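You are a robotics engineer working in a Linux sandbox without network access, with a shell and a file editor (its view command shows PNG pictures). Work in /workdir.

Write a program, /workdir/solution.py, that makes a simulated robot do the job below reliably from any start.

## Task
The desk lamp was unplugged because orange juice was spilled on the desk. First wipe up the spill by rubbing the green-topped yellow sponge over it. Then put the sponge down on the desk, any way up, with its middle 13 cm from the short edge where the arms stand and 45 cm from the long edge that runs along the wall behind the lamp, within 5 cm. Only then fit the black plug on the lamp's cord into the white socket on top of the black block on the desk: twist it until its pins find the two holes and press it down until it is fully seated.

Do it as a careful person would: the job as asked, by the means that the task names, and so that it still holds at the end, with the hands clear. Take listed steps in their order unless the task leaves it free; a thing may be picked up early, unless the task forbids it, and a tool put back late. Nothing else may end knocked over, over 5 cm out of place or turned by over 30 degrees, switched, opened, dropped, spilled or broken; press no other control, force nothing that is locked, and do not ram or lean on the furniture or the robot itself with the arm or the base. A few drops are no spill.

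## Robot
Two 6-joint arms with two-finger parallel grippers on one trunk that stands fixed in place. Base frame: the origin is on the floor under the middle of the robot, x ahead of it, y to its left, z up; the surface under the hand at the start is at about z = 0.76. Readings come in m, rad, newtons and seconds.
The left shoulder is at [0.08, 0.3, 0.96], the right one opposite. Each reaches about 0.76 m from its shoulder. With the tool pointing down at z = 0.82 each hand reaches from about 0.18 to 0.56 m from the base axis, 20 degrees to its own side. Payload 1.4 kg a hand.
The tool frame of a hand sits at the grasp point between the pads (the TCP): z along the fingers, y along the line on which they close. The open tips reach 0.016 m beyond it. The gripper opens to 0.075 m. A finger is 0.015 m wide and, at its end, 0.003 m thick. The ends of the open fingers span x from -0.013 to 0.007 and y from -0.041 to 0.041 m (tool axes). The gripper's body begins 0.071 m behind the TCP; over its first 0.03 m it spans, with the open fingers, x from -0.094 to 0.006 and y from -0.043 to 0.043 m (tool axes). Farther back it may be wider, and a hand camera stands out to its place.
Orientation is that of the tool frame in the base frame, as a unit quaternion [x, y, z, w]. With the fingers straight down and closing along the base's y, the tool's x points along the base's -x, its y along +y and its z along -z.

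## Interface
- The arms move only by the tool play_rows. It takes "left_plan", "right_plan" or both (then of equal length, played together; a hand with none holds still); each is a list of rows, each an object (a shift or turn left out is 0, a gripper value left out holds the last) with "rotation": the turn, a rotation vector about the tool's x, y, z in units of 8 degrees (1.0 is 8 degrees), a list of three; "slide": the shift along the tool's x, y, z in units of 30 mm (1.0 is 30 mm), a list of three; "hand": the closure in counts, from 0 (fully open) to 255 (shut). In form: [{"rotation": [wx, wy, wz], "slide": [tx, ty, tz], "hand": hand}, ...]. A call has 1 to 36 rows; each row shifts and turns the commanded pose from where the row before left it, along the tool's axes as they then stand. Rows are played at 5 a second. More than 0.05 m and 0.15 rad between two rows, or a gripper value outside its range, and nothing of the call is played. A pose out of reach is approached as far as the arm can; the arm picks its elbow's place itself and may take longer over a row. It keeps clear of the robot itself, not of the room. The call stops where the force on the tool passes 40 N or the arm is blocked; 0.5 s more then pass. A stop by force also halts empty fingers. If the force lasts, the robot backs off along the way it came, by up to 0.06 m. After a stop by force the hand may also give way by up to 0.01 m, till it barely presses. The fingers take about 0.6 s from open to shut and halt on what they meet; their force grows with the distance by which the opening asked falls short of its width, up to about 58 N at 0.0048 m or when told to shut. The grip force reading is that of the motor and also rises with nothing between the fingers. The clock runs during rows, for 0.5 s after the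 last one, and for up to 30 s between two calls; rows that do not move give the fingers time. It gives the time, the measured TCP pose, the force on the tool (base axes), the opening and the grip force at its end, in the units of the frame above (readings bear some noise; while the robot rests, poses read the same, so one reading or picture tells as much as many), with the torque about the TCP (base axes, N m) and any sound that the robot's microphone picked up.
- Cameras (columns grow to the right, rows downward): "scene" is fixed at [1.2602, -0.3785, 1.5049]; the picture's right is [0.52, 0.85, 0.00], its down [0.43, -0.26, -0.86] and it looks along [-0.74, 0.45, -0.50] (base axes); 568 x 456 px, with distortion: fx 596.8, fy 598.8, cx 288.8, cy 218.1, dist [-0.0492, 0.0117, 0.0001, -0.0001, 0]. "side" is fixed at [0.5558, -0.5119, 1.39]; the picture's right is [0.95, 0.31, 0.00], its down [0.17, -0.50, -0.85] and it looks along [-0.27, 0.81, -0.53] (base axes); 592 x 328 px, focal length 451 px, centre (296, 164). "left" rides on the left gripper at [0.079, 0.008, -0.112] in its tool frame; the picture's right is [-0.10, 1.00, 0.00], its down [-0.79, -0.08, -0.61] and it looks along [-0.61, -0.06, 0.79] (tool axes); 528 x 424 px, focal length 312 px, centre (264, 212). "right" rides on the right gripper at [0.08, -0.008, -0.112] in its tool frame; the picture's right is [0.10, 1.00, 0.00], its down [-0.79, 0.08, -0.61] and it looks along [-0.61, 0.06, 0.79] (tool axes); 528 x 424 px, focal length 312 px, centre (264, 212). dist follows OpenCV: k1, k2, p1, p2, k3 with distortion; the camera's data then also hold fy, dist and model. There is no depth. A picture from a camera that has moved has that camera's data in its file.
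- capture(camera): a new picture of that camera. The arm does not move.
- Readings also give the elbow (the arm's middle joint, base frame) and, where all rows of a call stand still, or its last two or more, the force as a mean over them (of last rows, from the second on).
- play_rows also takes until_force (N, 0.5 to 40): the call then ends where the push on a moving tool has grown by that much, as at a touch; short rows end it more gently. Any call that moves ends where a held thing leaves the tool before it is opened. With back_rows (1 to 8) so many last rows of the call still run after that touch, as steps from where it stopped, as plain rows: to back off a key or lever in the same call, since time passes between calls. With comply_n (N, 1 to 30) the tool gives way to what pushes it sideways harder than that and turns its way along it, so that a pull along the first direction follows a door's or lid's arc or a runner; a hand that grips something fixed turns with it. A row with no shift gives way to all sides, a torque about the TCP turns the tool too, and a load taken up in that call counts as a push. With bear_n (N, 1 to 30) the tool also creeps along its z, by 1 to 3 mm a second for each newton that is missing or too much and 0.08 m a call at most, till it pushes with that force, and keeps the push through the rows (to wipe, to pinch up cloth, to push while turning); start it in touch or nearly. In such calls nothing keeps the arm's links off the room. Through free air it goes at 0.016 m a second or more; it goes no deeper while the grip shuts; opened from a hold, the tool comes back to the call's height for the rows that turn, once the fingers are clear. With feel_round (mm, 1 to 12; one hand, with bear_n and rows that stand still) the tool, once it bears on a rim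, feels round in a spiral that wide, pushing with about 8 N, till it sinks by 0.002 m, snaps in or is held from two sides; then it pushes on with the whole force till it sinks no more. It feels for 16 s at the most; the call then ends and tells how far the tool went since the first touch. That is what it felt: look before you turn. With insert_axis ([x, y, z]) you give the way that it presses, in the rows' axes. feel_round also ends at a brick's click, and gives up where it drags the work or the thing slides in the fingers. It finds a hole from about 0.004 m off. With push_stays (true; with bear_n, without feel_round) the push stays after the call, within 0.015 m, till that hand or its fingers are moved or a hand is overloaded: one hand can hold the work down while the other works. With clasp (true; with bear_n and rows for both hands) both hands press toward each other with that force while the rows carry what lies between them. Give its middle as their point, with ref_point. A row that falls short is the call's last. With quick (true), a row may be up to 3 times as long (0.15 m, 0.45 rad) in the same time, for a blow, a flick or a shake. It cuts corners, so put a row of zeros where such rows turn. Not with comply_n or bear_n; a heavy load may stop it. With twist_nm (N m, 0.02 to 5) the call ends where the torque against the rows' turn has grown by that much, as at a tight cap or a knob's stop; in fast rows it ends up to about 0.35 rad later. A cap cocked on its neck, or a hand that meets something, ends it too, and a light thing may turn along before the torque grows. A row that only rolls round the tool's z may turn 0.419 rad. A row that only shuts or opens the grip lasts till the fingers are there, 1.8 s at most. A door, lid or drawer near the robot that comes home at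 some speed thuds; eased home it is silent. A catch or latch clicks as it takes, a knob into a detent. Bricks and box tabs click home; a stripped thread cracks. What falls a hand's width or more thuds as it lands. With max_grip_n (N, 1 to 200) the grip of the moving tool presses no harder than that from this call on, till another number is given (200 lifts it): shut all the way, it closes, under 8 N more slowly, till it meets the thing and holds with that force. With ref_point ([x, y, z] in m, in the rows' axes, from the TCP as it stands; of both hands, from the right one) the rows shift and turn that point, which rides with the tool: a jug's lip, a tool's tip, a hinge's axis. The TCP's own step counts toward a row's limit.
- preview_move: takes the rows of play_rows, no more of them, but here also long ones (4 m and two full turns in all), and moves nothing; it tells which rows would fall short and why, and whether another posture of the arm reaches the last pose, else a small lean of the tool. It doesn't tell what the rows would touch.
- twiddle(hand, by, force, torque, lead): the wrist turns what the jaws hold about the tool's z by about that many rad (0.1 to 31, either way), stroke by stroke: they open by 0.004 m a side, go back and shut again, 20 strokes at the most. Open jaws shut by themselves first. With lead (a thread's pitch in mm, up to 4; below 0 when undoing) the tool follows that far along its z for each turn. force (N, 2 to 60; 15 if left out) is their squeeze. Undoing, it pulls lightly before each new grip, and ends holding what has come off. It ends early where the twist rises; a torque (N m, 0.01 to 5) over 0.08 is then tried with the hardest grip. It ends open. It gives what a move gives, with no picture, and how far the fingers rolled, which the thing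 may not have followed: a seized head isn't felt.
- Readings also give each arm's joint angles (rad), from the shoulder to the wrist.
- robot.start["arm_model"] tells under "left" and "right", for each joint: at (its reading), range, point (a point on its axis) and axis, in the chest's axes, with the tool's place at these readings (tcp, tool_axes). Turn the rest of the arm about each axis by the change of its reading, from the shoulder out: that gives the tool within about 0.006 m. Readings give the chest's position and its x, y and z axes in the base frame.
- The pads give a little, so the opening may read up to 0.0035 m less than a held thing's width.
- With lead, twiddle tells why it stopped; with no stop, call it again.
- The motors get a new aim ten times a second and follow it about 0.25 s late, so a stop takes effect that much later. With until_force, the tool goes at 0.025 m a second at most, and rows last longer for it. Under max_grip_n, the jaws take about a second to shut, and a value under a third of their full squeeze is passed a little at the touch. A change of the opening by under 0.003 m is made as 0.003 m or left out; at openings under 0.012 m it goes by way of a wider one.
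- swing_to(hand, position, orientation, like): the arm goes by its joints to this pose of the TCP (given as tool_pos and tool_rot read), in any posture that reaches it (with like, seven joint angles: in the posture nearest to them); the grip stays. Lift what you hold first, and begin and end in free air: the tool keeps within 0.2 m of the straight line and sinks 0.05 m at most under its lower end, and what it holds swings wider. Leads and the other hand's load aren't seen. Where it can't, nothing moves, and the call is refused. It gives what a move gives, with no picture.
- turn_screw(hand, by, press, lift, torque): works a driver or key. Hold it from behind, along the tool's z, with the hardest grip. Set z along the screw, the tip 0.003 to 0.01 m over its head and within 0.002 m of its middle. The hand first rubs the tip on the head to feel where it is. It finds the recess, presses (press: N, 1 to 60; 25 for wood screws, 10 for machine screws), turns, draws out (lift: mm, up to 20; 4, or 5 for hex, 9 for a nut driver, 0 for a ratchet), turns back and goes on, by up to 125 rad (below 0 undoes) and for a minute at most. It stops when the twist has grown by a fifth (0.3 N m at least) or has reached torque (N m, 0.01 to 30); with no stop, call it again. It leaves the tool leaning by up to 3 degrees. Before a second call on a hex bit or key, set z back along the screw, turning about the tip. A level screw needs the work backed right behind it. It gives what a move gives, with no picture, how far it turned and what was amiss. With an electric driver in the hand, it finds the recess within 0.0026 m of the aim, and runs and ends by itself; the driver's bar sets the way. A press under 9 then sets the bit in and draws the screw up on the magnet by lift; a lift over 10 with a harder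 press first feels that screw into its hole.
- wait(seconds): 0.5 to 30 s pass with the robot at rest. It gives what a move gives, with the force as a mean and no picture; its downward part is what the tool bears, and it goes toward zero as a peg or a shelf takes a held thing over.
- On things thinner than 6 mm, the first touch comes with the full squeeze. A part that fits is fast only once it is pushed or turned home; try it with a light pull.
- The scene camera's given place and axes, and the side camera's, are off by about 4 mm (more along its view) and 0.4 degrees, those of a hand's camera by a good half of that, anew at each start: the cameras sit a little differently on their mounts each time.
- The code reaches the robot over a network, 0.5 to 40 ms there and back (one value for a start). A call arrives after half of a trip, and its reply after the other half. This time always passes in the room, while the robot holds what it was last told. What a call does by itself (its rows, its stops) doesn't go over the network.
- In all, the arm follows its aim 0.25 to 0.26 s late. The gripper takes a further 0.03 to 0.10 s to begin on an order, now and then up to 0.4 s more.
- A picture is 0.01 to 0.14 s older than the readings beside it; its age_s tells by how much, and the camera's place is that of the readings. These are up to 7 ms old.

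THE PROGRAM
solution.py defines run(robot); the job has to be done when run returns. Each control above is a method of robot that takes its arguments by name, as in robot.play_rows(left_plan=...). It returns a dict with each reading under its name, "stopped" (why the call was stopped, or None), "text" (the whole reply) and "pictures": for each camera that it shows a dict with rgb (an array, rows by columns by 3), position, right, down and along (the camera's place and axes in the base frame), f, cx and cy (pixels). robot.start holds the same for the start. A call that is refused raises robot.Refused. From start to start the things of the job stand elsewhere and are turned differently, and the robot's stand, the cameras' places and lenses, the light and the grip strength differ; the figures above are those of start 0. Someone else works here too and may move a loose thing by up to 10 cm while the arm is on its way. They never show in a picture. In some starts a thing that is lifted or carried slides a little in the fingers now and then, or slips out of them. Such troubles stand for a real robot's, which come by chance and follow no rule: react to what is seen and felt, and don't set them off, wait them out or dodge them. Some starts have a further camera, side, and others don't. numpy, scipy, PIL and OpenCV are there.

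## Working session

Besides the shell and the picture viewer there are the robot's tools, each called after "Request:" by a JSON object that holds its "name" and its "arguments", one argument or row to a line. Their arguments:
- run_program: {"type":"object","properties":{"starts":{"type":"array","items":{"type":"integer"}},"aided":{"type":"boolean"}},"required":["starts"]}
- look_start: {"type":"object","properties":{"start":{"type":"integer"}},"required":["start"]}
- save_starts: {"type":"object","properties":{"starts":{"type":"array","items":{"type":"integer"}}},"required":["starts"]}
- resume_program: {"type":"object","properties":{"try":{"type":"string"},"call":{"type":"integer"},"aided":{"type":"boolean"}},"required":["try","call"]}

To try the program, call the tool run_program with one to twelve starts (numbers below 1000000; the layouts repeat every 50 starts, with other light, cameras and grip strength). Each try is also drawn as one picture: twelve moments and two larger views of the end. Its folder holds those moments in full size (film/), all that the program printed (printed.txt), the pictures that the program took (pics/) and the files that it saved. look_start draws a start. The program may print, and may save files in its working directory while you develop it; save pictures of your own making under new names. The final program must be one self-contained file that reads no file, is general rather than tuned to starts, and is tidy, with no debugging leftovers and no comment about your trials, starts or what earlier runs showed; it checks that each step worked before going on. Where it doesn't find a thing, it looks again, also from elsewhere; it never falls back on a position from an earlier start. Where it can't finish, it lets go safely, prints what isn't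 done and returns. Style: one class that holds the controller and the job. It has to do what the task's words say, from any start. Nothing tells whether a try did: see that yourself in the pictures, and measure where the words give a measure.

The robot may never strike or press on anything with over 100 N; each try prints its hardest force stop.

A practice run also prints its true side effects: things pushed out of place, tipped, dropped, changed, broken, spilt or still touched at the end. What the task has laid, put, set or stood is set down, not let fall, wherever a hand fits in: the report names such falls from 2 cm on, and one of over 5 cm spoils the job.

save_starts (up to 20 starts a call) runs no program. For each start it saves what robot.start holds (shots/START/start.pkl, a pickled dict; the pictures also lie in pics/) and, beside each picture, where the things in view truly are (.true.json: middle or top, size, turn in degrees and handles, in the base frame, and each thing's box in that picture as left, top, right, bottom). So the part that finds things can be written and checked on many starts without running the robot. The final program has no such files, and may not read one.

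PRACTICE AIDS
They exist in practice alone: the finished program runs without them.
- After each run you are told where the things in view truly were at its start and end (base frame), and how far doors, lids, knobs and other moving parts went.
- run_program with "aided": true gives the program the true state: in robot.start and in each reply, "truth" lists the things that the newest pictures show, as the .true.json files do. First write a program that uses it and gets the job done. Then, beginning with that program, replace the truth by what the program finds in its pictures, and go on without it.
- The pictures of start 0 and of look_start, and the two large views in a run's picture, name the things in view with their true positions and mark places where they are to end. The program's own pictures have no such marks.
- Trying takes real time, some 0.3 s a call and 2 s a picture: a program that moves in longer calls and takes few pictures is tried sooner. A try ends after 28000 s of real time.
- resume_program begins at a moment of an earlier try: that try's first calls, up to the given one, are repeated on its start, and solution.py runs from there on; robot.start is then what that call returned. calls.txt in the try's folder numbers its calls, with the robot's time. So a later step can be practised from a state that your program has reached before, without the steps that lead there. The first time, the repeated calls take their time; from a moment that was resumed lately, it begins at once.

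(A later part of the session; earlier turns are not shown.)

```bash
cd /workdir && cat src/c_socket.py src/d_desk.py
```

```text
# ---------------------------------------------------------------------- socket

def find_holes(view, guess, span):
    """The socket's two holes near a guessed middle, as pixels, or None."""
    cell = 0.0005
    points = level_grid(guess, span + 0.03, cell)
    rgb, seen = seen_at(view, points)
    grey = blur(rgb.mean(-1), 1.0)
    plate = cv2.morphologyEx(grey, cv2.MORPH_CLOSE, (ring_kernel(0, 11) > 0).astype(np.uint8))
    spots = blur((plate - grey) / (plate + 10) * seen, 2.5)
    border = cv2.erode(grey, (ring_kernel(11, 13) > 0).astype(np.uint8))
    spots *= (border > 0.55 * plate) & (plate > 25)
    found = [(np.array(at), value) for at, value in peaks(spots, 8, 14) if value > 0.12]
    best = None
    for (a, first), (b, second) in combinations(found, 2):
        apart = np.linalg.norm(a - b) * cell / (2 * PIN_OFFSET)
        row, column = (a + b) // 2
        paleness = rgb[row, column].min() / (rgb[row, column].max() + 4)
        off = np.linalg.norm(points[row, column] - guess)
        if abs(apart - 1) < 0.17 and paleness > 0.5 and off < span and (best is None or min(first, second) > best[0]):
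            best = min(first, second), a, b
    if best is None:
        return None
    holes = []
    for row, column in best[1:]:
        window = np.s_[max(row - 10, 0):row + 11, max(column - 10, 0):column + 11]
        depth = 1 - grey[window] / plate[window]
        weight = np.maximum(depth - 0.4 * depth.max(), 0)
        holes.append((points[window] * weight[..., None]).sum((0, 1)) / weight.sum())
    return project(view, np.array(holes))


def find_ring(view, middle):
    """Pixels on the thin ring round the socket's holes; none where it is too faint."""
    angles = np.linspace(0, 2 * np.pi, 72, endpoint=False)
    radii = SOCKET_RING + np.arange(-30, 31) * 0.0002
    around = angles[:, None] + np.linspace(-0.04, 0.04, 5)
    rgb, seen = seen_at(view, middle + radii[:, None, None] * heading(around)[:, None])
    level = np.log(rgb.mean((2, 3)) + 8)
    valley = (gaussian_filter1d(level, 6, axis=1) - gaussian_filter1d(level, 1.5, axis=1)) * seen.all(2)
    valley = np.clip(valley, -0.03, 0.03) + 0.05 * np.clip(valley, -0.2, 0.2)
    waves = np.c_[np.ones(72), np.cos(2 * angles), np.sin(2 * angles)]
    shapes = np.array(list(product(range(-12, 13, 2), range(-8, 9, 2), range(-8, 9, 2)))) @ waves.T + 30
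    expected = shapes[valley[np.arange(72), np.rint(shapes).astype(int)].sum(1).argmax()]
    near = np.where(abs(np.arange(61) - expected[:, None]) < 5, valley, -1.0)
    at = np.clip(near.argmax(1), 1, 59)
    before, deepest, after = (valley[np.arange(72), at + k] for k in (-1, 0, 1))
    good = (deepest > 0.006) & (deepest >= np.maximum(before, after))
    if good.sum() < 36:
        return np.zeros((0, 2))
    radius = radii[at] + 0.0001 * (before - after) / np.minimum(before - 2 * deepest + after, -1e-9)
    return project(view, (middle + radius[:, None] * heading(angles))[good])


def find_outline(view, middle, azimuth):
    """Pixels on the plate's rounded edges that face away from the camera, and how far out they should seem."""
    pixels, widths = [], []
    depths = PLATE_HALF + np.arange(-60, 61) * 0.0002
    for outward in heading(azimuth + np.arange(4) * np.pi / 2):
        slant = (PLATE_HALF - (view.p - middle) @ outward) / (view.p[2] - SOCKET_Z)
        lines = middle + np.linspace(-0.028, 0.028, 15)[:, None, None] * np.cross(UP, outward) + depths[:, None] * outward
        rgb, seen = seen_at(view, lines)
        grey = rgb[..., 2]
        drop = -gaussian_filter1d(grey, 2, axis=1, order=1)
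        at, each = drop[:, 12:-12].argmax(1) + 12, np.arange(len(lines))
        good = seen.all(1) & (grey[each, at + 12] < 0.7 * grey[each, at - 12]) & (slant > -0.2)
        good &= abs(at - np.polyval(np.polyfit(each, at, 1), each)) < 5
        if good.sum() >= 8:
            pixels += list(project(view, lines[each, at][good]))
            widths += [PLATE_HALF - PLATE_ROUNDING * (1 + slant - np.hypot(1, slant))] * good.sum()
    return np.reshape(pixels, (-1, 2)), np.array(widths)


def socket_misfit(view, marks, middle, azimuth):
    """By how many pixels the holes, the ring and the plate's edges miss a socket at this place."""
    holes = project(view, middle + np.outer([-1, 1], heading(azimuth) * PIN_OFFSET))
    if (holes[1] - holes[0]) @ (marks.holes[1] - marks.holes[0]) < 0:
        holes = holes[::-1]
    pixels = np.vstack([marks.ring, marks.outline])
    points = on_plane(view, pixels, middle[2]) - middle
    outward = unit(points)
    square = outward[len(marks.ring):]
    square[:] = heading(azimuth + np.rint((azimuth_of(square) - azimuth) / (np.pi / 2)) * np.pi / 2)
    beyond = (points * outward).sum(1) - np.r_[np.full(len(marks.ring), SOCKET_RING), marks.widths]
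    rim = middle + points - outward * beyond[:, None]
    expected = project(view, rim)
    along = unit(project(view, rim + 1e-4 * np.cross(UP, outward)) - expected)
    off = pixels - expected
    return (holes - marks.holes).ravel(), off[:, 0] * along[:, 1] - off[:, 1] * along[:, 0]


def socket_marks(view, guess, span):
    """What a view shows of the socket near a guessed place, or None."""
    holes = find_holes(view, guess, span)
    if holes is None:
        return None
    ends = on_plane(view, holes, SOCKET_Z)
    ring = find_ring(view, ends.mean(0))
    outline, widths = find_outline(view, ends.mean(0), azimuth_of(ends[1] - ends[0]))
    return Record(holes=holes, ring=ring, outline=outline, widths=widths) if len(ring) + len(outline) >= 20 else None


def find_fingertip(view, pixel):
    """The apex of a finger near a pixel, or None where the background does not set it off."""
    left, top = np.rint(pixel).astype(int) - 20
    patch = view.rgb[top:top + 41, left:left + 41]
    level = cv2.resize(blur(patch[..., 0] - 0.3 * patch[..., 2], 0.6), None, fx=4, fy=4, interpolation=cv2.INTER_CUBIC)
    dark, light = np.percentile(level, 4), np.median(level)
    _, labels = cv2.connectedComponents((level < (dark + light) / 2).astype(np.uint8))
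    roots = labels[-1][labels[-1] > 0]
    if len(roots) == 0 or light < 1.4 * dark + 15:
        return None
    rows, columns = np.nonzero(labels == np.bincount(roots).argmax())
    apex = rows.min()
    if not (16 < apex < 130 and 6 < np.ptp(columns[rows < apex + 8]) < 28 and 28 < np.ptp(columns[rows < apex + 32]) < 64):
        return None
    return np.array([columns[rows < apex + 8].mean(), apex]) / 4 - 0.375 + [left, top]


# ------------------------------------------------------ desk, sponge and spill

def lemon(rgb):
    """How much more green a colour has than the desk's wood; the juice has some, the sponge much."""
    return WOOD_CHROMA.mean() - chroma(rgb).mean(-1)


def woodiness(rgb):
    red, blue = np.moveaxis(chroma(rgb), -1, 0)
    return ramp(red - blue, 0.35, 0.5) * ramp(red, 0.1, 0.2) * ramp(blue, -0.1, -0.2) * ramp(rgb[..., 0], 35, 65)


def bulky_things(views, points):
    """The cells of a grid on the desk that things wider than a hand cover."""
    wood, weight = gather(views, points, woodiness)
    covered = ((wood + 0.3) / (weight + 1) < 0.3).astype(np.uint8)
    return cv2.morphologyEx(covered, cv2.MORPH_OPEN, np.ones((11, 11))) > 0


def box_distance(points, middle, yaw, half):
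    beyond = abs((points - middle) @ rot(UP * yaw)) - half
    return np.linalg.norm(np.maximum(beyond, 0), axis=-1) + np.minimum(beyond.max(-1), 0)


def edge_distance(views, origin, outward, along, reach):
    """How far from the origin the desk's top ends in one direction, or None; `along` spans the edge."""
    depths = np.arange(*reach, 0.002)
    points = origin + depths[:, None, None] * outward + along
    total, weight = np.zeros((2, len(depths)))
    for view in views:
        rgb, seen = seen_at(view, points)
        level = np.log(rgb + 10)
        step = abs(np.roll(level, 3, 0) + np.roll(level, 2, 0) - np.roll(level, -2, 0) - np.roll(level, -3, 0)).mean(-1)
        wood = woodiness(np.roll(rgb, 5, 0))
        seen &= np.roll(seen, 5, 0) & np.roll(seen, -3, 0)
        count = seen.sum(1)
        sharp = maximum_filter1d((ramp(step, 0.08, 0.4) * wood * seen).sum(1) / np.maximum(count, 1), 5)
        total += sharp * np.minimum(count, 25)
        weight += np.minimum(count, 25)
    score = gaussian_filter1d(total / (weight + 15), 2)[5:-5]
    crests = np.nonzero((score == maximum_filter1d(score, 21)) & (score > max(0.25, 0.6 * score.max())))[0]
    return depths[5 + crests[0]] if len(crests) else None


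def sponge_corners(middle, yaw, shrink=0.0):
    corners = np.array(list(product((-1, 1), repeat=3))) * (SPONGE_SIZE / 2 - [shrink, shrink, 0.001])
    return middle + corners @ rot(UP * yaw).T


def fit_sponge(view, guess, span):
    """The middle and the long axis' azimuth of the sponge that lies near a guess, or None."""
    cell, z = 0.001, DESK_Z + SPONGE_SIZE[2] / 2
    points = level_grid([guess[0], guess[1], z], span + 0.08, cell)
    rgb, seen = seen_at(view, points)
    mask = ((blur(lemon(rgb), 1.0) > 0.27) & seen).astype(np.uint8)
    mask = cv2.morphologyEx(cv2.morphologyEx(mask, cv2.MORPH_CLOSE, np.ones((9, 9))), cv2.MORPH_OPEN, np.ones((9, 9)))
    count, labels, stats, _ = cv2.connectedComponentsWithStats(mask)
    if count < 2 or stats[1:, 4].max() * cell ** 2 < 0.002:
        return None
    cells = np.nonzero(labels == 1 + stats[1:, 4].argmax())
    directions = heading(np.linspace(0, 2 * np.pi, 72, endpoint=False))
    reach = points[cells] @ directions.T
    inside = cv2.erode(seen.astype(np.uint8), np.ones((9, 9)), borderValue=0)[cells][reach.argmax(0)] > 0
    if inside.sum() < 45:
        return None

    def misfit(x):
        corners = on_plane(view, project(view, sponge_corners([x[0], x[1], z], x[2], SPONGE_ROUNDING)), z)
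        return (((corners @ directions.T).max(0) + SPONGE_ROUNDING + x[3] - reach.max(0)) / 0.001)[inside]

    fit = min((least_squares(misfit, [*points[cells].mean(0)[:2], yaw, 0.0], x_scale=[0.01, 0.01, 0.2, 0.01], loss="soft_l1")
               for yaw in np.arange(4) * np.pi / 4), key=lambda fit: fit.cost)
    if abs(fit.fun).mean() > 2.5 or abs(fit.x[3]) > 0.006:
        return None
    return Record(middle=np.r_[fit.x[:2], z], yaw=fit.x[2])


def juice_map(views, points, sponge):
    """For each point of a level grid, how much yellower than the wood it looks, and how well it is seen."""
    total, weight = np.zeros((2,) + points.shape[:2], np.float32)
    for view in views:
        rgb, seen = seen_at(view, points)
        tint = blur(lemon(rgb), 1.0)
        other = (abs(blur(chroma(rgb), 1.0) - WOOD_CHROMA).max(-1) > 0.38) | (tint > 0.24) | (rgb[..., 1] < 45)
        if sponge is not None:
            outline = np.zeros(view.clear.shape, np.float32)
            corners = project(view, sponge_corners(sponge.middle, sponge.yaw, -0.005))
            cv2.fillConvexPoly(outline, cv2.convexHull(np.rint(corners).astype(np.int32)), 1.0)
            other |= sample(outline, project(view, points)) > 0
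        good = (cv2.erode((seen & ~other).astype(np.uint8), np.ones((3, 3))) > 0) & (rgb.max(-1) < 253)
        if good.sum() > 500:
            light = np.log(rgb[..., 1] + 3)
            tint += 0.12 * np.clip(light - np.median(light[good]), -0.4, 0.3)
            total += np.clip(tint - np.median(tint[good]), -0.05, 0.15) * good
            weight += good
    return total / np.maximum(weight, 1), weight


def find_juice(views, points, sponge, least):
    """The points of a level grid that the largest puddle covers; none if it has less than this area."""
    cell = np.linalg.norm(points[0, 1] - points[0, 0])
    tint, _ = juice_map(views, points, sponge)
    mask = cv2.morphologyEx((tint > 0.06).astype(np.uint8), cv2.MORPH_OPEN, np.ones((3, 3)))
    count, labels, stats, _ = cv2.connectedComponentsWithStats(mask)
    if count < 2 or stats[1:, 4].max() * cell ** 2 < least:
        return np.zeros((0, 3))
    return points[labels == 1 + stats[1:, 4].argmax()]
```

```bash
cd /workdir && cat src/e_plug.py
```

```text
# ------------------------------------------------------------------------ plug
# A plug's pose is the middle of its face and its axes: x through the pins, z toward the cord.

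def behind_plug(points, eye, both_ways=False):
    """Whether the plug's body lies on the line of sight to points; all in the plug's frame."""
    depths = np.arange(-0.048, 0.049 if both_ways else 0.0, 0.002)
    probes = points[..., None, :] + depths[:, None] * unit(points - eye)[..., None, :]
    radius = np.interp(probes[..., 2], *PLUG_PROFILE[1:].T, left=0.0, right=0.0)
    return (np.hypot(probes[..., 0], probes[..., 1]) < radius).any(-1)


def plug_contour(view, face, axes):
    """Points on the outline of the plug's body as a view shows it, and their outward normals."""
    eye = (view.p - face) @ axes
    edges = np.diff(PLUG_PROFILE, axis=0)
    facets = unit(edges[:, ::-1] * [-1, 1])
    around = heading(np.arange(48) * np.pi / 24 + azimuth_of(eye))
    rims = PLUG_PROFILE[1:-1, :1, None] * UP + PLUG_PROFILE[1:-1, 1:, None] * around
    slopes = facets[:, :1, None] * UP + facets[:, 1:, None] * around
    below, above = (slopes[:-1] * (rims - eye)).sum(-1), (slopes[1:] * (rims - eye)).sum(-1)
    on = below * above < 0
    on[3:, 1::2] = False
    points, normals = [rims[on]], [unit(slopes[:-1] * abs(above)[..., None] + slopes[1:] * abs(below)[..., None])[on]]
    s = np.arange(0.0015, 0.039, 0.0024)
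    radius, facet = np.interp(s, *PLUG_PROFILE[1:].T), facets[np.searchsorted(PLUG_PROFILE[:, 0], s) - 1]
    cosine = (radius + facet[:, 0] / facet[:, 1] * (s - eye[2])) / max(np.hypot(*eye[:2]), 1e-6)
    for sign in (-1, 1):
        outward = heading(azimuth_of(eye) + sign * np.arccos(np.clip(cosine, -1, 1)))
        points.append((s[:, None] * UP + radius[:, None] * outward)[abs(cosine) < 1])
        normals.append((facet[:, :1] * UP + facet[:, 1:] * outward)[abs(cosine) < 1])
    points, normals = np.vstack(points), np.vstack(normals)
    keep = ~behind_plug(points + 0.0008 * normals, eye, True)
    return face + points[keep] @ axes.T, normals[keep] @ axes.T


def glow(view):
    """A picture in which the plug is darker than the wood, its shadow and the socket's plate."""
    if not hasattr(view, "glow"):
        red, blue = view.rgb[..., 0], view.rgb[..., 2]
        view.glow = np.sqrt(blur(np.maximum(1.7 * red - 0.9 * blue, 0), 0.6) + 6)
    return view.glow


def rest_height(axes):
    """How high the face of a plug that rests on the desk in this attitude is above it."""
    up = axes[2]
    body = PLUG_PROFILE[:, 1] * np.hypot(up[0], up[1]) - PLUG_PROFILE[:, 0] * up[2]
    return max(body.max(), (PIN_LENGTH - PIN_RADIUS) * up[2] + PIN_RADIUS + PIN_OFFSET * abs(up[0]) * (up[2] < 0.95))


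def plug_candidates(views, points, allowed):
    """Where on a level grid a dark thing of the plug's size may be, best first."""
    cell = np.linalg.norm(points[0, 1] - points[0, 0])
    best = np.full(allowed.shape, -1.0)
    for height in (0.018, 0.034):
        dark, weight = gather(views, points + height * UP, lambda rgb: (1 - woodiness(rgb)) * ramp(rgb[..., 1], 150, 110))
        wood, _ = gather(views, points + height * UP, woodiness)
        best = np.maximum(best, mean_within(dark, weight, 0, 0.012 / cell, 0.3)
                          + 0.5 * mean_within(wood, weight, 0.03 / cell, 0.04 / cell, 0.5) - 0.5)
    return [(points[at] + 0.026 * UP, value) for at, value in peaks(np.where(allowed, best, -1.0), 3, 10)]


def search_plug(views, guess, span):
    """The likeliest resting poses of the plug near a guess."""
    shifts = level_grid(np.zeros(3), span, 0.003).reshape(-1, 3)
    attitudes = [(0.0, 0.0)] + [(tilt, azimuth) for tilt in np.radians([12, 30, 48, 62, 76, 90, 104])
                                for azimuth in np.arange(0, 2 * np.pi, np.pi / (4 if tilt < 0.3 else 10))]
    found = []
    for tilt, azimuth in attitudes:
        axes = rot(UP * azimuth) @ rot([tilt, 0.0, 0.0])
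        face = np.r_[(guess - PLUG_MIDDLE * axes[:, 2])[:2], DESK_Z + rest_height(axes)]
        score = np.zeros(len(shifts))
        for view in views:
            points, normals = (part[::2] for part in plug_contour(view, face, axes))
            moved = (project(view, face + shifts) - project(view, face))[:, None]
            inner, outer = project(view, points - 0.0025 * normals) + moved, project(view, points + 0.0025 * normals) + moved
            rise = np.clip(sample(glow(view), outer) - sample(glow(view), inner), -3.0, 4.0)
            score += ((rise - 3.0 * sample(wood_of(view), inner)) * sample(view.clear, outer)).mean(1)
        found.append((score.max(), face + shifts[score.argmax()], axes))
    return [pose[1:] for pose in sorted(found, key=lambda pose: -pose[0])[:5]]


def wood_of(view):
    if not hasattr(view, "wood"):
        view.wood = woodiness(blur(view.rgb, 0.6))
    return view.wood


def edge_offsets(view, points, normals, reach):
    """How far outward the picture's edge lies from each point of an outline, and how clear it is."""
    step = 0.0002
    offsets = np.arange(-round(reach / step) - 4, round(reach / step) + 5) * step
    pixels = project(view, points[:, None] + offsets[:, None] * normals[:, None])
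    width = np.linalg.norm(points[0] - view.p) / view.focal[0]
    rise = gaussian_filter1d(sample(glow(view), pixels), 0.6 * width / step, axis=1, order=1) * width / step
    at = (np.minimum(rise, 1.5 + 0.2 * (rise - 1.5)) * np.exp(-0.5 * (offsets / reach) ** 2))[:, 4:-4].argmax(1) + 4
    each = np.arange(len(points))
    for _ in range(3):
        at = np.clip(at + np.sign(rise[each, at + 1] - rise[each, at - 1]).astype(int), 1, len(offsets) - 2)
    clear = ramp(rise[each, at], 0.15, 0.6) * (sample(view.clear, pixels).min(1) > 0.5) * (abs(offsets[at]) <= reach)
    return offsets[at], clear


def fit_plug(views, face, axes, spread=(0.01, 0.3), reaches=(0.004, 0.003, 0.002, 0.0015, 0.0012)):
    """Draw the plug's outline onto the pictures' edges; each view may be off by a little on its own."""
    prior = np.r_[[spread[0]] * 3, [spread[1]] * 2, 0.0004, [0.0012 if len(views) > 1 else 1e-6] * 3 * len(views)]
    x, matches = np.zeros(len(prior)), []
    middle = face + PLUG_MIDDLE * axes[:, 2]

    def pose(k=None):
        turned = rot(axes[:, :2] @ x[3:5]) @ axes
        return middle + x[:3] - PLUG_MIDDLE * turned[:, 2] + (0 if k is None else x[6 + 3 * k:9 + 3 * k]), turned

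    for reach in reaches:
        rows, offsets, weights, matches = [], [], [], []
        for k, view in enumerate(views):
            points, normals = plug_contour(view, *pose(k))
            offset, clear = edge_offsets(view, points + x[5] * normals, normals, reach)
            row = np.zeros((len(points), len(x)))
            row[:, :3] = row[:, 6 + 3 * k:9 + 3 * k] = normals
            row[:, 3:5], row[:, 5] = np.cross(points - middle - x[:3], normals) @ axes[:, :2], 1.0
            rows.append(row), offsets.append(offset), weights.append(clear)
            matches.append((clear * (abs(offset) < 0.0007)).mean())
        rows, offsets, weights = np.vstack(rows), np.concatenate(offsets), np.concatenate(weights)
        change = np.zeros(len(x))
        for _ in range(4):
            trust = weights / (1 + ((offsets - rows @ change) / (0.35 * reach)) ** 2) ** 2 / 0.0006 ** 2
            change = np.linalg.solve(rows.T * trust @ rows + np.diag(prior ** -2.0), rows.T * trust @ offsets - x / prior ** 2)
        x += change
    return Record(face=pose()[0], axes=pose()[1], faces=[pose(k)[0] for k in range(len(views))], match=np.mean(matches),
                  matches=matches, swell=x[5])


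def pin_evidence(view, face, axes, rolls):
    """For each roll of the plug about its axis: the sum of the edge strength along its pins, and how much of them shows."""
    eye = (view.p - face) @ axes
    middles = (PIN_OFFSET * heading(np.stack([rolls, rolls + np.pi], 1))[:, :, None]
               - np.linspace(0.002, PIN_LENGTH - 0.002, 11)[:, None] * UP)
    across = unit(np.cross(UP, middles - eye))
    pixels = project(view, face + (middles[..., None, :] + PIN_RADIUS * np.array([-1.6, -0.45, 0.45, 1.6])[:, None]
                                   * across[..., None, :]) @ axes.T)
    level = np.sqrt(sample(view.rgb, pixels) + 6)
    sides = np.linalg.norm(level[..., [0, 3], :] - level[..., [1, 2], :], axis=-1)
    shown = ~behind_plug(middles + 0.0015 * UP, eye, True) & (sample(view.clear, pixels).min(-1) > 0.5)
    return (np.minimum(sides.min(-1) + 0.3 * sides.max(-1), 4.0) * shown).sum((1, 2)), shown.sum((1, 2))


def roll_plug(views, plug, favour):
    """Turn a fitted plug about its axis to where the pictures show its pins; favour rates the pins' directions."""
    rolls = np.radians(np.arange(0, 180, 2))
    total, shown = np.sum([pin_evidence(view, face, plug.axes, rolls) for view, face in zip(views, plug.faces)], 0)
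    score = gaussian_filter1d(total / (shown + 10), 1.5, mode="wrap") + favour(heading(rolls) @ plug.axes.T)
    best = rolls[score.argmax()]
    plug.axes, plug.rolls = plug.axes @ rot(UP * best), np.roll(score, -score.argmax())
    plug.sure = score.max() - score[abs(wrap(rolls - best, np.pi)) > 0.45].max()
    return plug


def trace_cord(views, plug):
    """Follow the first stretch of the cord from the plug's back, as points."""
    step, turns = 0.007, np.arange(8) * np.pi / 4
    bends = np.vstack([[0.0, 0.0]] + [size * heading(turns + size)[:, :2] for size in (0.2, 0.45)])
    paths = (plug.face + (PLUG_PROFILE[-1, 0] + 0.003) * plug.axes[:, 2])[None, None]
    ways, scores = plug.axes[None, :, 2], np.zeros(1)
    for _ in range(13):
        first = unit(np.cross(ways, [0.36, 0.48, 0.8]))
        ways = unit(ways[:, None] + bends[:, :1] * first[:, None] + bends[:, 1:] * np.cross(ways, first)[:, None])
        ends = paths[:, None, -1] + step * ways
        scores = scores[:, None] - 4.0 * (bends ** 2).sum(1) - 20.0 * (ends[..., 2] < DESK_Z)
        for view, face in zip(views, plug.faces):
            across = 0.0055 * unit(np.cross(ways, ends - view.p))
            pixels = project(view, ends + face - plug.face + np.array([-1, 0, 1])[:, None, None, None] * across)
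            left, middle, right = sample(glow(view), pixels)
            scores += (np.clip(np.minimum(left, right) - middle, -1.0, 3.0) - 2.0 * sample(wood_of(view), pixels[1])
                       ) * sample(view.clear, pixels).min(0)
        order = np.argsort(-scores.ravel())
        order = order[np.sort(np.unique(np.rint(ends.reshape(-1, 3)[order] / 0.002), axis=0, return_index=True)[1])[:150]]
        paths = np.concatenate([paths[order // len(bends)], ends.reshape(-1, 1, 3)[order]], 1)
        ways, scores = ways.reshape(-1, 3)[order], scores.ravel()[order]
    return paths[0]


def plug_grasps(neck_leans, ring_leans, step):
    """Tool poses in the plug's frame that take it by the neck or by the wide ring, from all round."""
    turn, lean, neck = np.array([(turn, lean, neck) for neck, leans in ((1, neck_leans), (0, ring_leans))
                                 for lean in leans for turn in range(0, 360, step)], float).T
    turn, lean, neck = np.radians(turn), np.radians(lean), neck > 0
    axes = leaning(turn, lean)
    height = np.where(neck, 0.0215 + 0.01 * np.cos(lean) + 0.008 * np.sin(lean), 0.008)
    return Record(p=height[:, None] * UP - axes @ PINCH_POINT, axes=axes, lean=lean, neck=neck,
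                  width=np.where(neck, 0.024, 0.036), opening=np.where(neck, 0.042, 0.052))


def pick(record, index):
    return Record(**{name: values[index] for name, values in vars(record).items()})


def tool_at(face, axes, grasp):
    """Where the tool is when it holds a plug that has this pose."""
    return face + grasp.p @ axes.T, axes @ grasp.axes


def cord_pinch(p, axes, cord):
    """How far the closing fingers, or the palm, would push the cord aside."""
    x, y, z = np.moveaxis((cord - p[..., None, :]) @ axes, -1, 0)
    between = np.minimum(0.006 - x, 0.695 * (x + 0.004) - 0.719 * (z - 0.016)) + 0.004
    return np.maximum(np.minimum(between, np.maximum(abs(y) - 0.009, -0.065 - z)), 0).max(-1)


def turned_plug(plug, place, turn):
    """The plug, turned about the vertical and shifted to a place on the desk."""
    middle, spin = plug.face + PLUG_MIDDLE * plug.axes[:, 2], rot(UP * turn)
    target = np.r_[place[:2], middle[2]]
    return Record(face=target + spin @ (plug.face - middle), axes=spin @ plug.axes, cord=target + (plug.cord - middle) @ spin.T)
```

```bash
cd /workdir && cat src/m_arm.py src/n_look.py
```

```text
class LampJob:
    """The controller of the two arms, and the job that it does with them."""

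    def __init__(self, robot):
        self.robot = robot
        self.state = robot.start
        self.side = "left"
        self.aim = {side: self.read_pose(side) for side in SIDES}
        pictures = robot.start["pictures"]
        self.gains = {name: white_balance(picture) for name, picture in pictures.items()}
        self.first_views = {name: make_view(picture, self.gains[name]) for name, picture in pictures.items()}
        self.mount = {}
        for side in SIDES:
            (p, axes), view = self.aim[side], self.first_views[side]
            self.mount[side] = axes.T @ (view.p - p), axes.T @ view.axes
            mask_hand(view, (p, axes), self.state[side + "_grip_width"], 12)
        self.joint_error = np.zeros(6)
        self.camera_error = np.zeros(6)
        self.views = []
        self.socket = None
        self.desk_azimuth = None
        self.corner = None
        self.bulky = None
        self.sponge = None
        self.plug = None

    # -------------------------------------------------------------- kinematics

    def shoulder(self, side=None):
        point = self.robot.start["arm_model"][side or self.side]["point"][0]
        return np.array([point[0], point[1], 0.0]) + self.robot.start["chest position"]

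    def radial(self, p):
        return azimuth_of(p - self.shoulder())

    def forward(self, q):
        """The tool's position and axes at these joint angles."""
        mirror = SIDES[self.side]
        angles = np.array([q[1], q[1] + q[2] - FOREARM_KINK, q[1] + q[2] + q[3]])
        links = np.array([UPPER_ARM, FOREARM, WRIST_LINK])
        swing = rot(UP * -mirror * q[0])
        axes = (swing @ rot([0, angles[2], 0]) @ rot([-mirror * (q[4] - np.pi / 2), 0, 0])
                @ rot(UP * -mirror * q[5]))
        wrist = swing @ [SHOULDER_OUT + links @ np.sin(angles), 0, links @ np.cos(angles)]
        return self.shoulder() + wrist + axes @ WRIST_TO_TCP, axes

    def inverse(self, p, axes):
        """Joint angles for tool poses, and how far (rad) they stay from the joints' limits."""
        mirror = SIDES[self.side]
        wrist = p - axes @ WRIST_TO_TCP - self.shoulder()
        swing = azimuth_of(wrist)
        out, across = heading(swing), heading(swing + np.pi / 2)
        x, z = axes[..., 0], axes[..., 2]
        sideways = np.clip((z * across).sum(-1), -1, 1)
        link = unit(z - sideways[..., None] * across)
        pitch = np.arctan2((link * out).sum(-1), link[..., 2]) % (2 * np.pi)
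        r = (wrist * out).sum(-1) - SHOULDER_OUT - WRIST_LINK * np.sin(pitch)
        h = wrist[..., 2] - WRIST_LINK * np.cos(pitch)
        cosine = (r * r + h * h - UPPER_ARM ** 2 - FOREARM ** 2) / (2 * UPPER_ARM * FOREARM)
        bend = np.arccos(np.clip(cosine, -1, 1))
        upper = np.arctan2(r, h) - np.arctan2(FOREARM * np.sin(bend), UPPER_ARM + FOREARM * np.cos(bend))
        unrolled = np.cross(across, link)
        roll = np.arctan2((np.cross(unrolled, x) * z).sum(-1), (unrolled * x).sum(-1))
        elbow = bend + FOREARM_KINK
        q = np.stack([-mirror * swing, upper, elbow, pitch - upper - elbow,
                      np.pi / 2 + mirror * np.arcsin(sideways), -mirror * roll], -1)
        limits = np.array(self.robot.start["arm_model"][self.side]["range"])[JOINTS]
        read = q - self.joint_error
        margin = np.minimum(read - limits[:, 0], limits[:, 1] - read).min(-1)
        return q, np.minimum(margin, np.where(cosine < 1, bend - 0.2, 0.8 - cosine))

    def margin(self, p, axes):
        return self.inverse(p, axes)[1]

    def read_pose(self, side=None):
        side = side or self.side
        return (np.array(self.state[side + "_tool_pos"]),
                Rotation.from_quat(self.state[side + "_tool_rot"]).as_matrix())

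    def read_joints(self):
        return np.array(self.state[self.side + "_joint angles"])[JOINTS]

    def displaced(self, p, axes, q, change):
        """Where a pose that belongs to the joint angles q gets to when they change."""
        p0, axes0 = self.forward(q)
        p1, axes1 = self.forward(q + change)
        turn = axes1 @ axes0.T
        return p1 + turn @ (p - p0), turn @ axes

    def pose(self):
        """The calibrated pose of the tool."""
        return self.displaced(*self.read_pose(), self.read_joints(), self.joint_error)

    def as_read(self, p, axes):
        """The pose that the readings show when the tool is truly at this one."""
        return self.displaced(p, axes, self.inverse(p, axes)[0], -self.joint_error)

    def opening(self):
        return self.state[self.side + "_grip_width"]

    def force(self):
        return np.array(self.state[self.side + "_wrist_force"])

    # ------------------------------------------------------------------ motion

    def play(self, poses, opening=None, **options):
        """Lead the commanded pose through these poses; tell whether all rows ran."""
        for first in range(0, len(poses), 36):
            part = poses[first:first + 36]
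            rows, (p, axes) = [], self.aim[self.side]
            for p1, axes1 in part:
                rows.append({"slide": (axes.T @ (p1 - p) / 0.03).tolist(),
                             "rotation": (rotvec(axes.T @ axes1) / np.radians(8)).tolist()})
                if opening is not None:
                    rows[-1]["hand"] = int(round(255 * (1 - opening / FULL_OPENING)))
                p, axes = p1, axes1
            self.state = self.robot.play_rows(**{self.side + "_plan": rows}, **options)
            self.aim[self.side] = part[-1]
            if self.state["stopped"] or "out of reach" in self.state["text"]:
                self.aim[self.side] = self.read_pose()
                return False
        return True

    @staticmethod
    def line(start, end, step=0.03, turn=0.12):
        """Poses along the straight way from one pose to another."""
        shift, twist = end[0] - start[0], rotvec(end[1] @ start[1].T)
        count = max(1, int(np.ceil(max(np.linalg.norm(shift) / step, np.linalg.norm(twist) / turn))))
        return [(start[0] + shift * k / count, rot(twist * k / count) @ start[1]) for k in range(1, count + 1)]

    def way(self, start, end, step):
        """The straight way, or the way by the joints where that leaves the arm's reach."""
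        poses = self.line(start, end, step)
        q, margin = self.inverse(*map(np.array, zip(start, *poses)))
        if margin.min() > min(margin[0], margin[-1], 0.1) - 0.05:
            return poses
        corners = [self.forward(angles) for angles in np.linspace(q[0], q[-1], len(poses) + 3)[1:-1]]
        corners = [start] + corners + [end]
        return [pose for a, b in zip(corners, corners[1:]) for pose in self.line(a, b, step)]

    def move(self, p, axes=None, within=None, step=0.03, **options):
        """Go to a pose; with a tolerance, aim off until the soft joints are there."""
        goal = self.as_read(np.asarray(p, float), self.pose()[1] if axes is None else axes)
        if not self.play(self.way(self.aim[self.side], goal, step), **options):
            return False
        return within is None or self.settle(goal, within)

    def settle(self, goal, within):
        for attempt in range(6):
            now, aim = self.read_pose(), self.aim[self.side]
            miss, twist = goal[0] - now[0], rotvec(goal[1] @ now[1].T)
            if np.linalg.norm(miss) < within:
                break
            gain = 1.0 if attempt == 0 else 0.8
            lead = limited(aim[0] + gain * miss - goal[0], 0.025)
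            if not self.play(self.line(aim, (goal[0] + lead, rot(gain * twist) @ aim[1]))):
                return False
        return True

    def grip(self, opening, **options):
        self.play([self.aim[self.side]] * 2, opening, **options)

    def rest(self, rows=2):
        return self.play([self.aim[self.side]] * rows)

    def creep(self, p, axes, within, **options):
        """A short, slow move that keeps the lead which the soft joints needed so far."""
        goal, now, aim = self.as_read(p, axes), self.read_pose(), self.aim[self.side]
        lead = limited(aim[0] - now[0], 0.02)
        twist = limited(rotvec(aim[1] @ now[1].T), 0.1)
        return (self.play(self.line(aim, (goal[0] + lead, rot(twist) @ goal[1]), 0.012), **options)
                and self.settle(goal, within))

    def travel(self, p, axes, height=SAFE_Z, load=None, within=None, step=0.03, **options):
        """Go up, over and down to a pose, as low as this height and the things on the desk allow."""
        start, held = self.pose()
        near = np.linalg.norm((p - start)[:2]) < 0.02 and np.linalg.norm(rotvec(axes @ held.T)) < 0.2
        for rise in np.arange(0.0, 0.1, 0.015):
            over = [(np.r_[end[:2], max(end[2], height + rise)], turn) for end, turn in ((start, held), (p, axes))]
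            if near or self.bulky is None:
                break
            room = self.clearance(*map(np.array, zip(over[0], *self.way(*over, 0.02))), self.opening(),
                                  sponge=load is not SPONGE_BALLS, plug=load is not PLUG_BALLS, load=load)
            if room.min() > 0.012:
                break
        corners = [self.aim[self.side]] + [self.as_read(*pose) for pose in over * (not near) + [(p, axes)]]
        poses = [pose for a, b in zip(corners, corners[1:]) for pose in self.way(a, b, step)]
        return self.play(poses, **options) and (within is None or self.settle(corners[-1], within))

    def let_go(self, opening=FULL_OPENING):
        """Stop pressing, open the fingers, draw them back, and rise."""
        p, axes = self.pose()
        self.move(p, axes)
        self.grip(opening)
        back = p - APPROACH * axes[:, 2]
        self.move(back, axes, step=0.015)
        self.move(np.r_[back[:2], max(back[2], SAFE_Z)], axes)

    # ------------------------------------------------- looking and calibrating

    def place(self, view):
        """Put a hand camera's view where the calibration says that it was."""
        view.tool = p, axes = self.displaced(*view.read, view.joints, self.joint_error)
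        shift, turn = self.mount[self.side]
        view.p = p + axes @ (shift + self.camera_error[:3])
        view.axes = axes @ rot(self.camera_error[3:]) @ turn

    def look(self):
        view = make_view(self.robot.capture(camera=self.side)["pictures"][self.side], self.gains[self.side])
        shift, turn = self.mount[self.side]
        axes = view.axes @ turn.T
        view.read, view.joints = (view.p - axes @ shift, axes), self.read_joints()
        view.opening, view.marks = self.opening(), None
        self.place(view)
        mask_hand(view, view.tool, view.opening, 4)
        self.views.append(view)
        return view

    def look_from(self, target, swing, lean, height):
        """Picture a place, as nearly as the arm can from the side and slant that are asked."""
        options = product((1.0, 0.75, 0.5, 0.25, 0.0), np.arange(0, 60, 5))
        for share, extra in sorted(options, key=lambda option: option[1] + 40 * (1 - option[0])):
            axes = leaning(self.radial(target) + np.radians(swing * share), np.radians(min(lean + extra, 60)))
            gaze, camera = axes @ GAZE, axes @ self.mount[self.side][0]
            p = target - gaze * (target[2] - height - camera[2]) / gaze[2] - camera
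            if self.margin(p, axes) > 0.15 and self.wall_room(p, axes) > 0.02:
                break
        else:
            return None
        if not (self.travel(p, axes, opening=FULL_OPENING) and self.rest(1)):
            raise GiveUp("the arm was stopped on its way to a look")
        return self.look()

    def wall_room(self, p, axes):
        """How far the wrist stays from the wall."""
        if self.socket is None:
            return np.ones(np.shape(p)[:-1])
        return WALL_BEHIND_SOCKET - 0.05 - (p - axes @ WRIST_TO_TCP - self.socket) @ heading(self.desk_azimuth + np.pi / 2)

    def mark_socket(self, view, guess, span):
        view.marks = socket_marks(view, guess, span)
        return view.marks is not None

    def fingertips(self):
        """The tips of the open fingers, with the pixels at which most views show them."""
        (shift, turn), first = self.mount[self.side], self.first_views[self.side]
        camera, tips = Record(**{**vars(first), "p": shift, "axes": turn}), []
        wide = [first] + [view for view in self.views if view.opening > FULL_OPENING - 0.001]
        for tip in FINGERTIPS:
            found = [find_fingertip(view, project(camera, tip)) for view in wide[:20]]
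            found = np.reshape([pixel for pixel in found if pixel is not None], (-1, 2))
            if len(found) >= 2 and np.median(abs(found - np.median(found, 0))) < 1:
                tips.append((tip, np.median(found, 0)))
        return tips

    def calibrate(self):
        """Fit the joints' and the camera's errors to all views of the socket and of the fingertips."""
        marked = [view for view in self.views if view.marks]
        spread = np.r_[np.radians([1, 1, 1, 3, 3, 3]), [0.003] * 3, np.radians([0.3] * 3)]
        tips = self.fingertips()

        def misfit(x):
            self.joint_error, self.camera_error = np.split(x[:12] * spread, 2)
            parts = [x[:12], x[15:]]
            for view, play in zip(marked, x[15:].reshape(-1, 3)):
                self.place(view)
                holes, ring = socket_misfit(view, view.marks, np.r_[x[12:14], SOCKET_Z] + 0.001 * play, x[14])
                parts += [holes / 0.3, ring / 1.0]
            p, axes = marked[0].tool
            parts += [(project(marked[0], p + axes @ tip) - pixel) / 0.5 for tip, pixel in tips]
            return np.concatenate(parts)

        start = np.r_[np.r_[self.joint_error, self.camera_error] / spread, self.socket[:2], self.desk_azimuth,
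                      np.zeros(3 * len(marked))]
        scale = np.r_[np.ones(12), 0.003, 0.003, 0.02, np.ones(3 * len(marked))]
        fit = least_squares(misfit, start, x_scale=scale, loss="soft_l1", f_scale=2.0, max_nfev=25)
        misfit(fit.x)
        self.socket, self.desk_azimuth = np.r_[fit.x[12:14], SOCKET_Z], fit.x[14]
        for view in self.views:
            self.place(view)
        return fit

    def find_socket(self, candidates):
        """Look at the likely places until one shows the socket, then at that from several sides."""
        for guess, swing in product(candidates, (0, 30)):
            view = self.look_from(guess, swing, 15, 0.94)
            if view and self.mark_socket(view, guess, 0.06):
                break
        else:
            raise GiveUp("the socket was not found")
        holes = on_plane(view, view.marks.holes, SOCKET_Z)
        self.socket = holes.mean(0)
        self.desk_azimuth = self.radial(guess) + wrap(azimuth_of(holes[1] - holes[0]) - self.radial(guess), np.pi)
        self.calibrate()
        for swing, lean in ((-35, 30), (0, 45), (55, 40), (25, 15)):
            view = self.look_from(self.socket, swing, lean, 0.91)
            if view and self.mark_socket(view, self.socket, 0.03):
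                self.calibrate()
        if sum(view.marks is not None for view in self.views) < 2:
            raise GiveUp("the socket could not be measured")

    def choose_arm(self, socket):
        """Take the arm that is nearer to the socket, and draw the other one back."""
        nearer, idle = sorted(SIDES, key=lambda side: np.linalg.norm(socket - self.shoulder(side)))
        self.side = idle
        self.move(self.shoulder() + [0.18, 0.0, 0.08], leaning(0.0, 0.0))
        self.side = nearer
```

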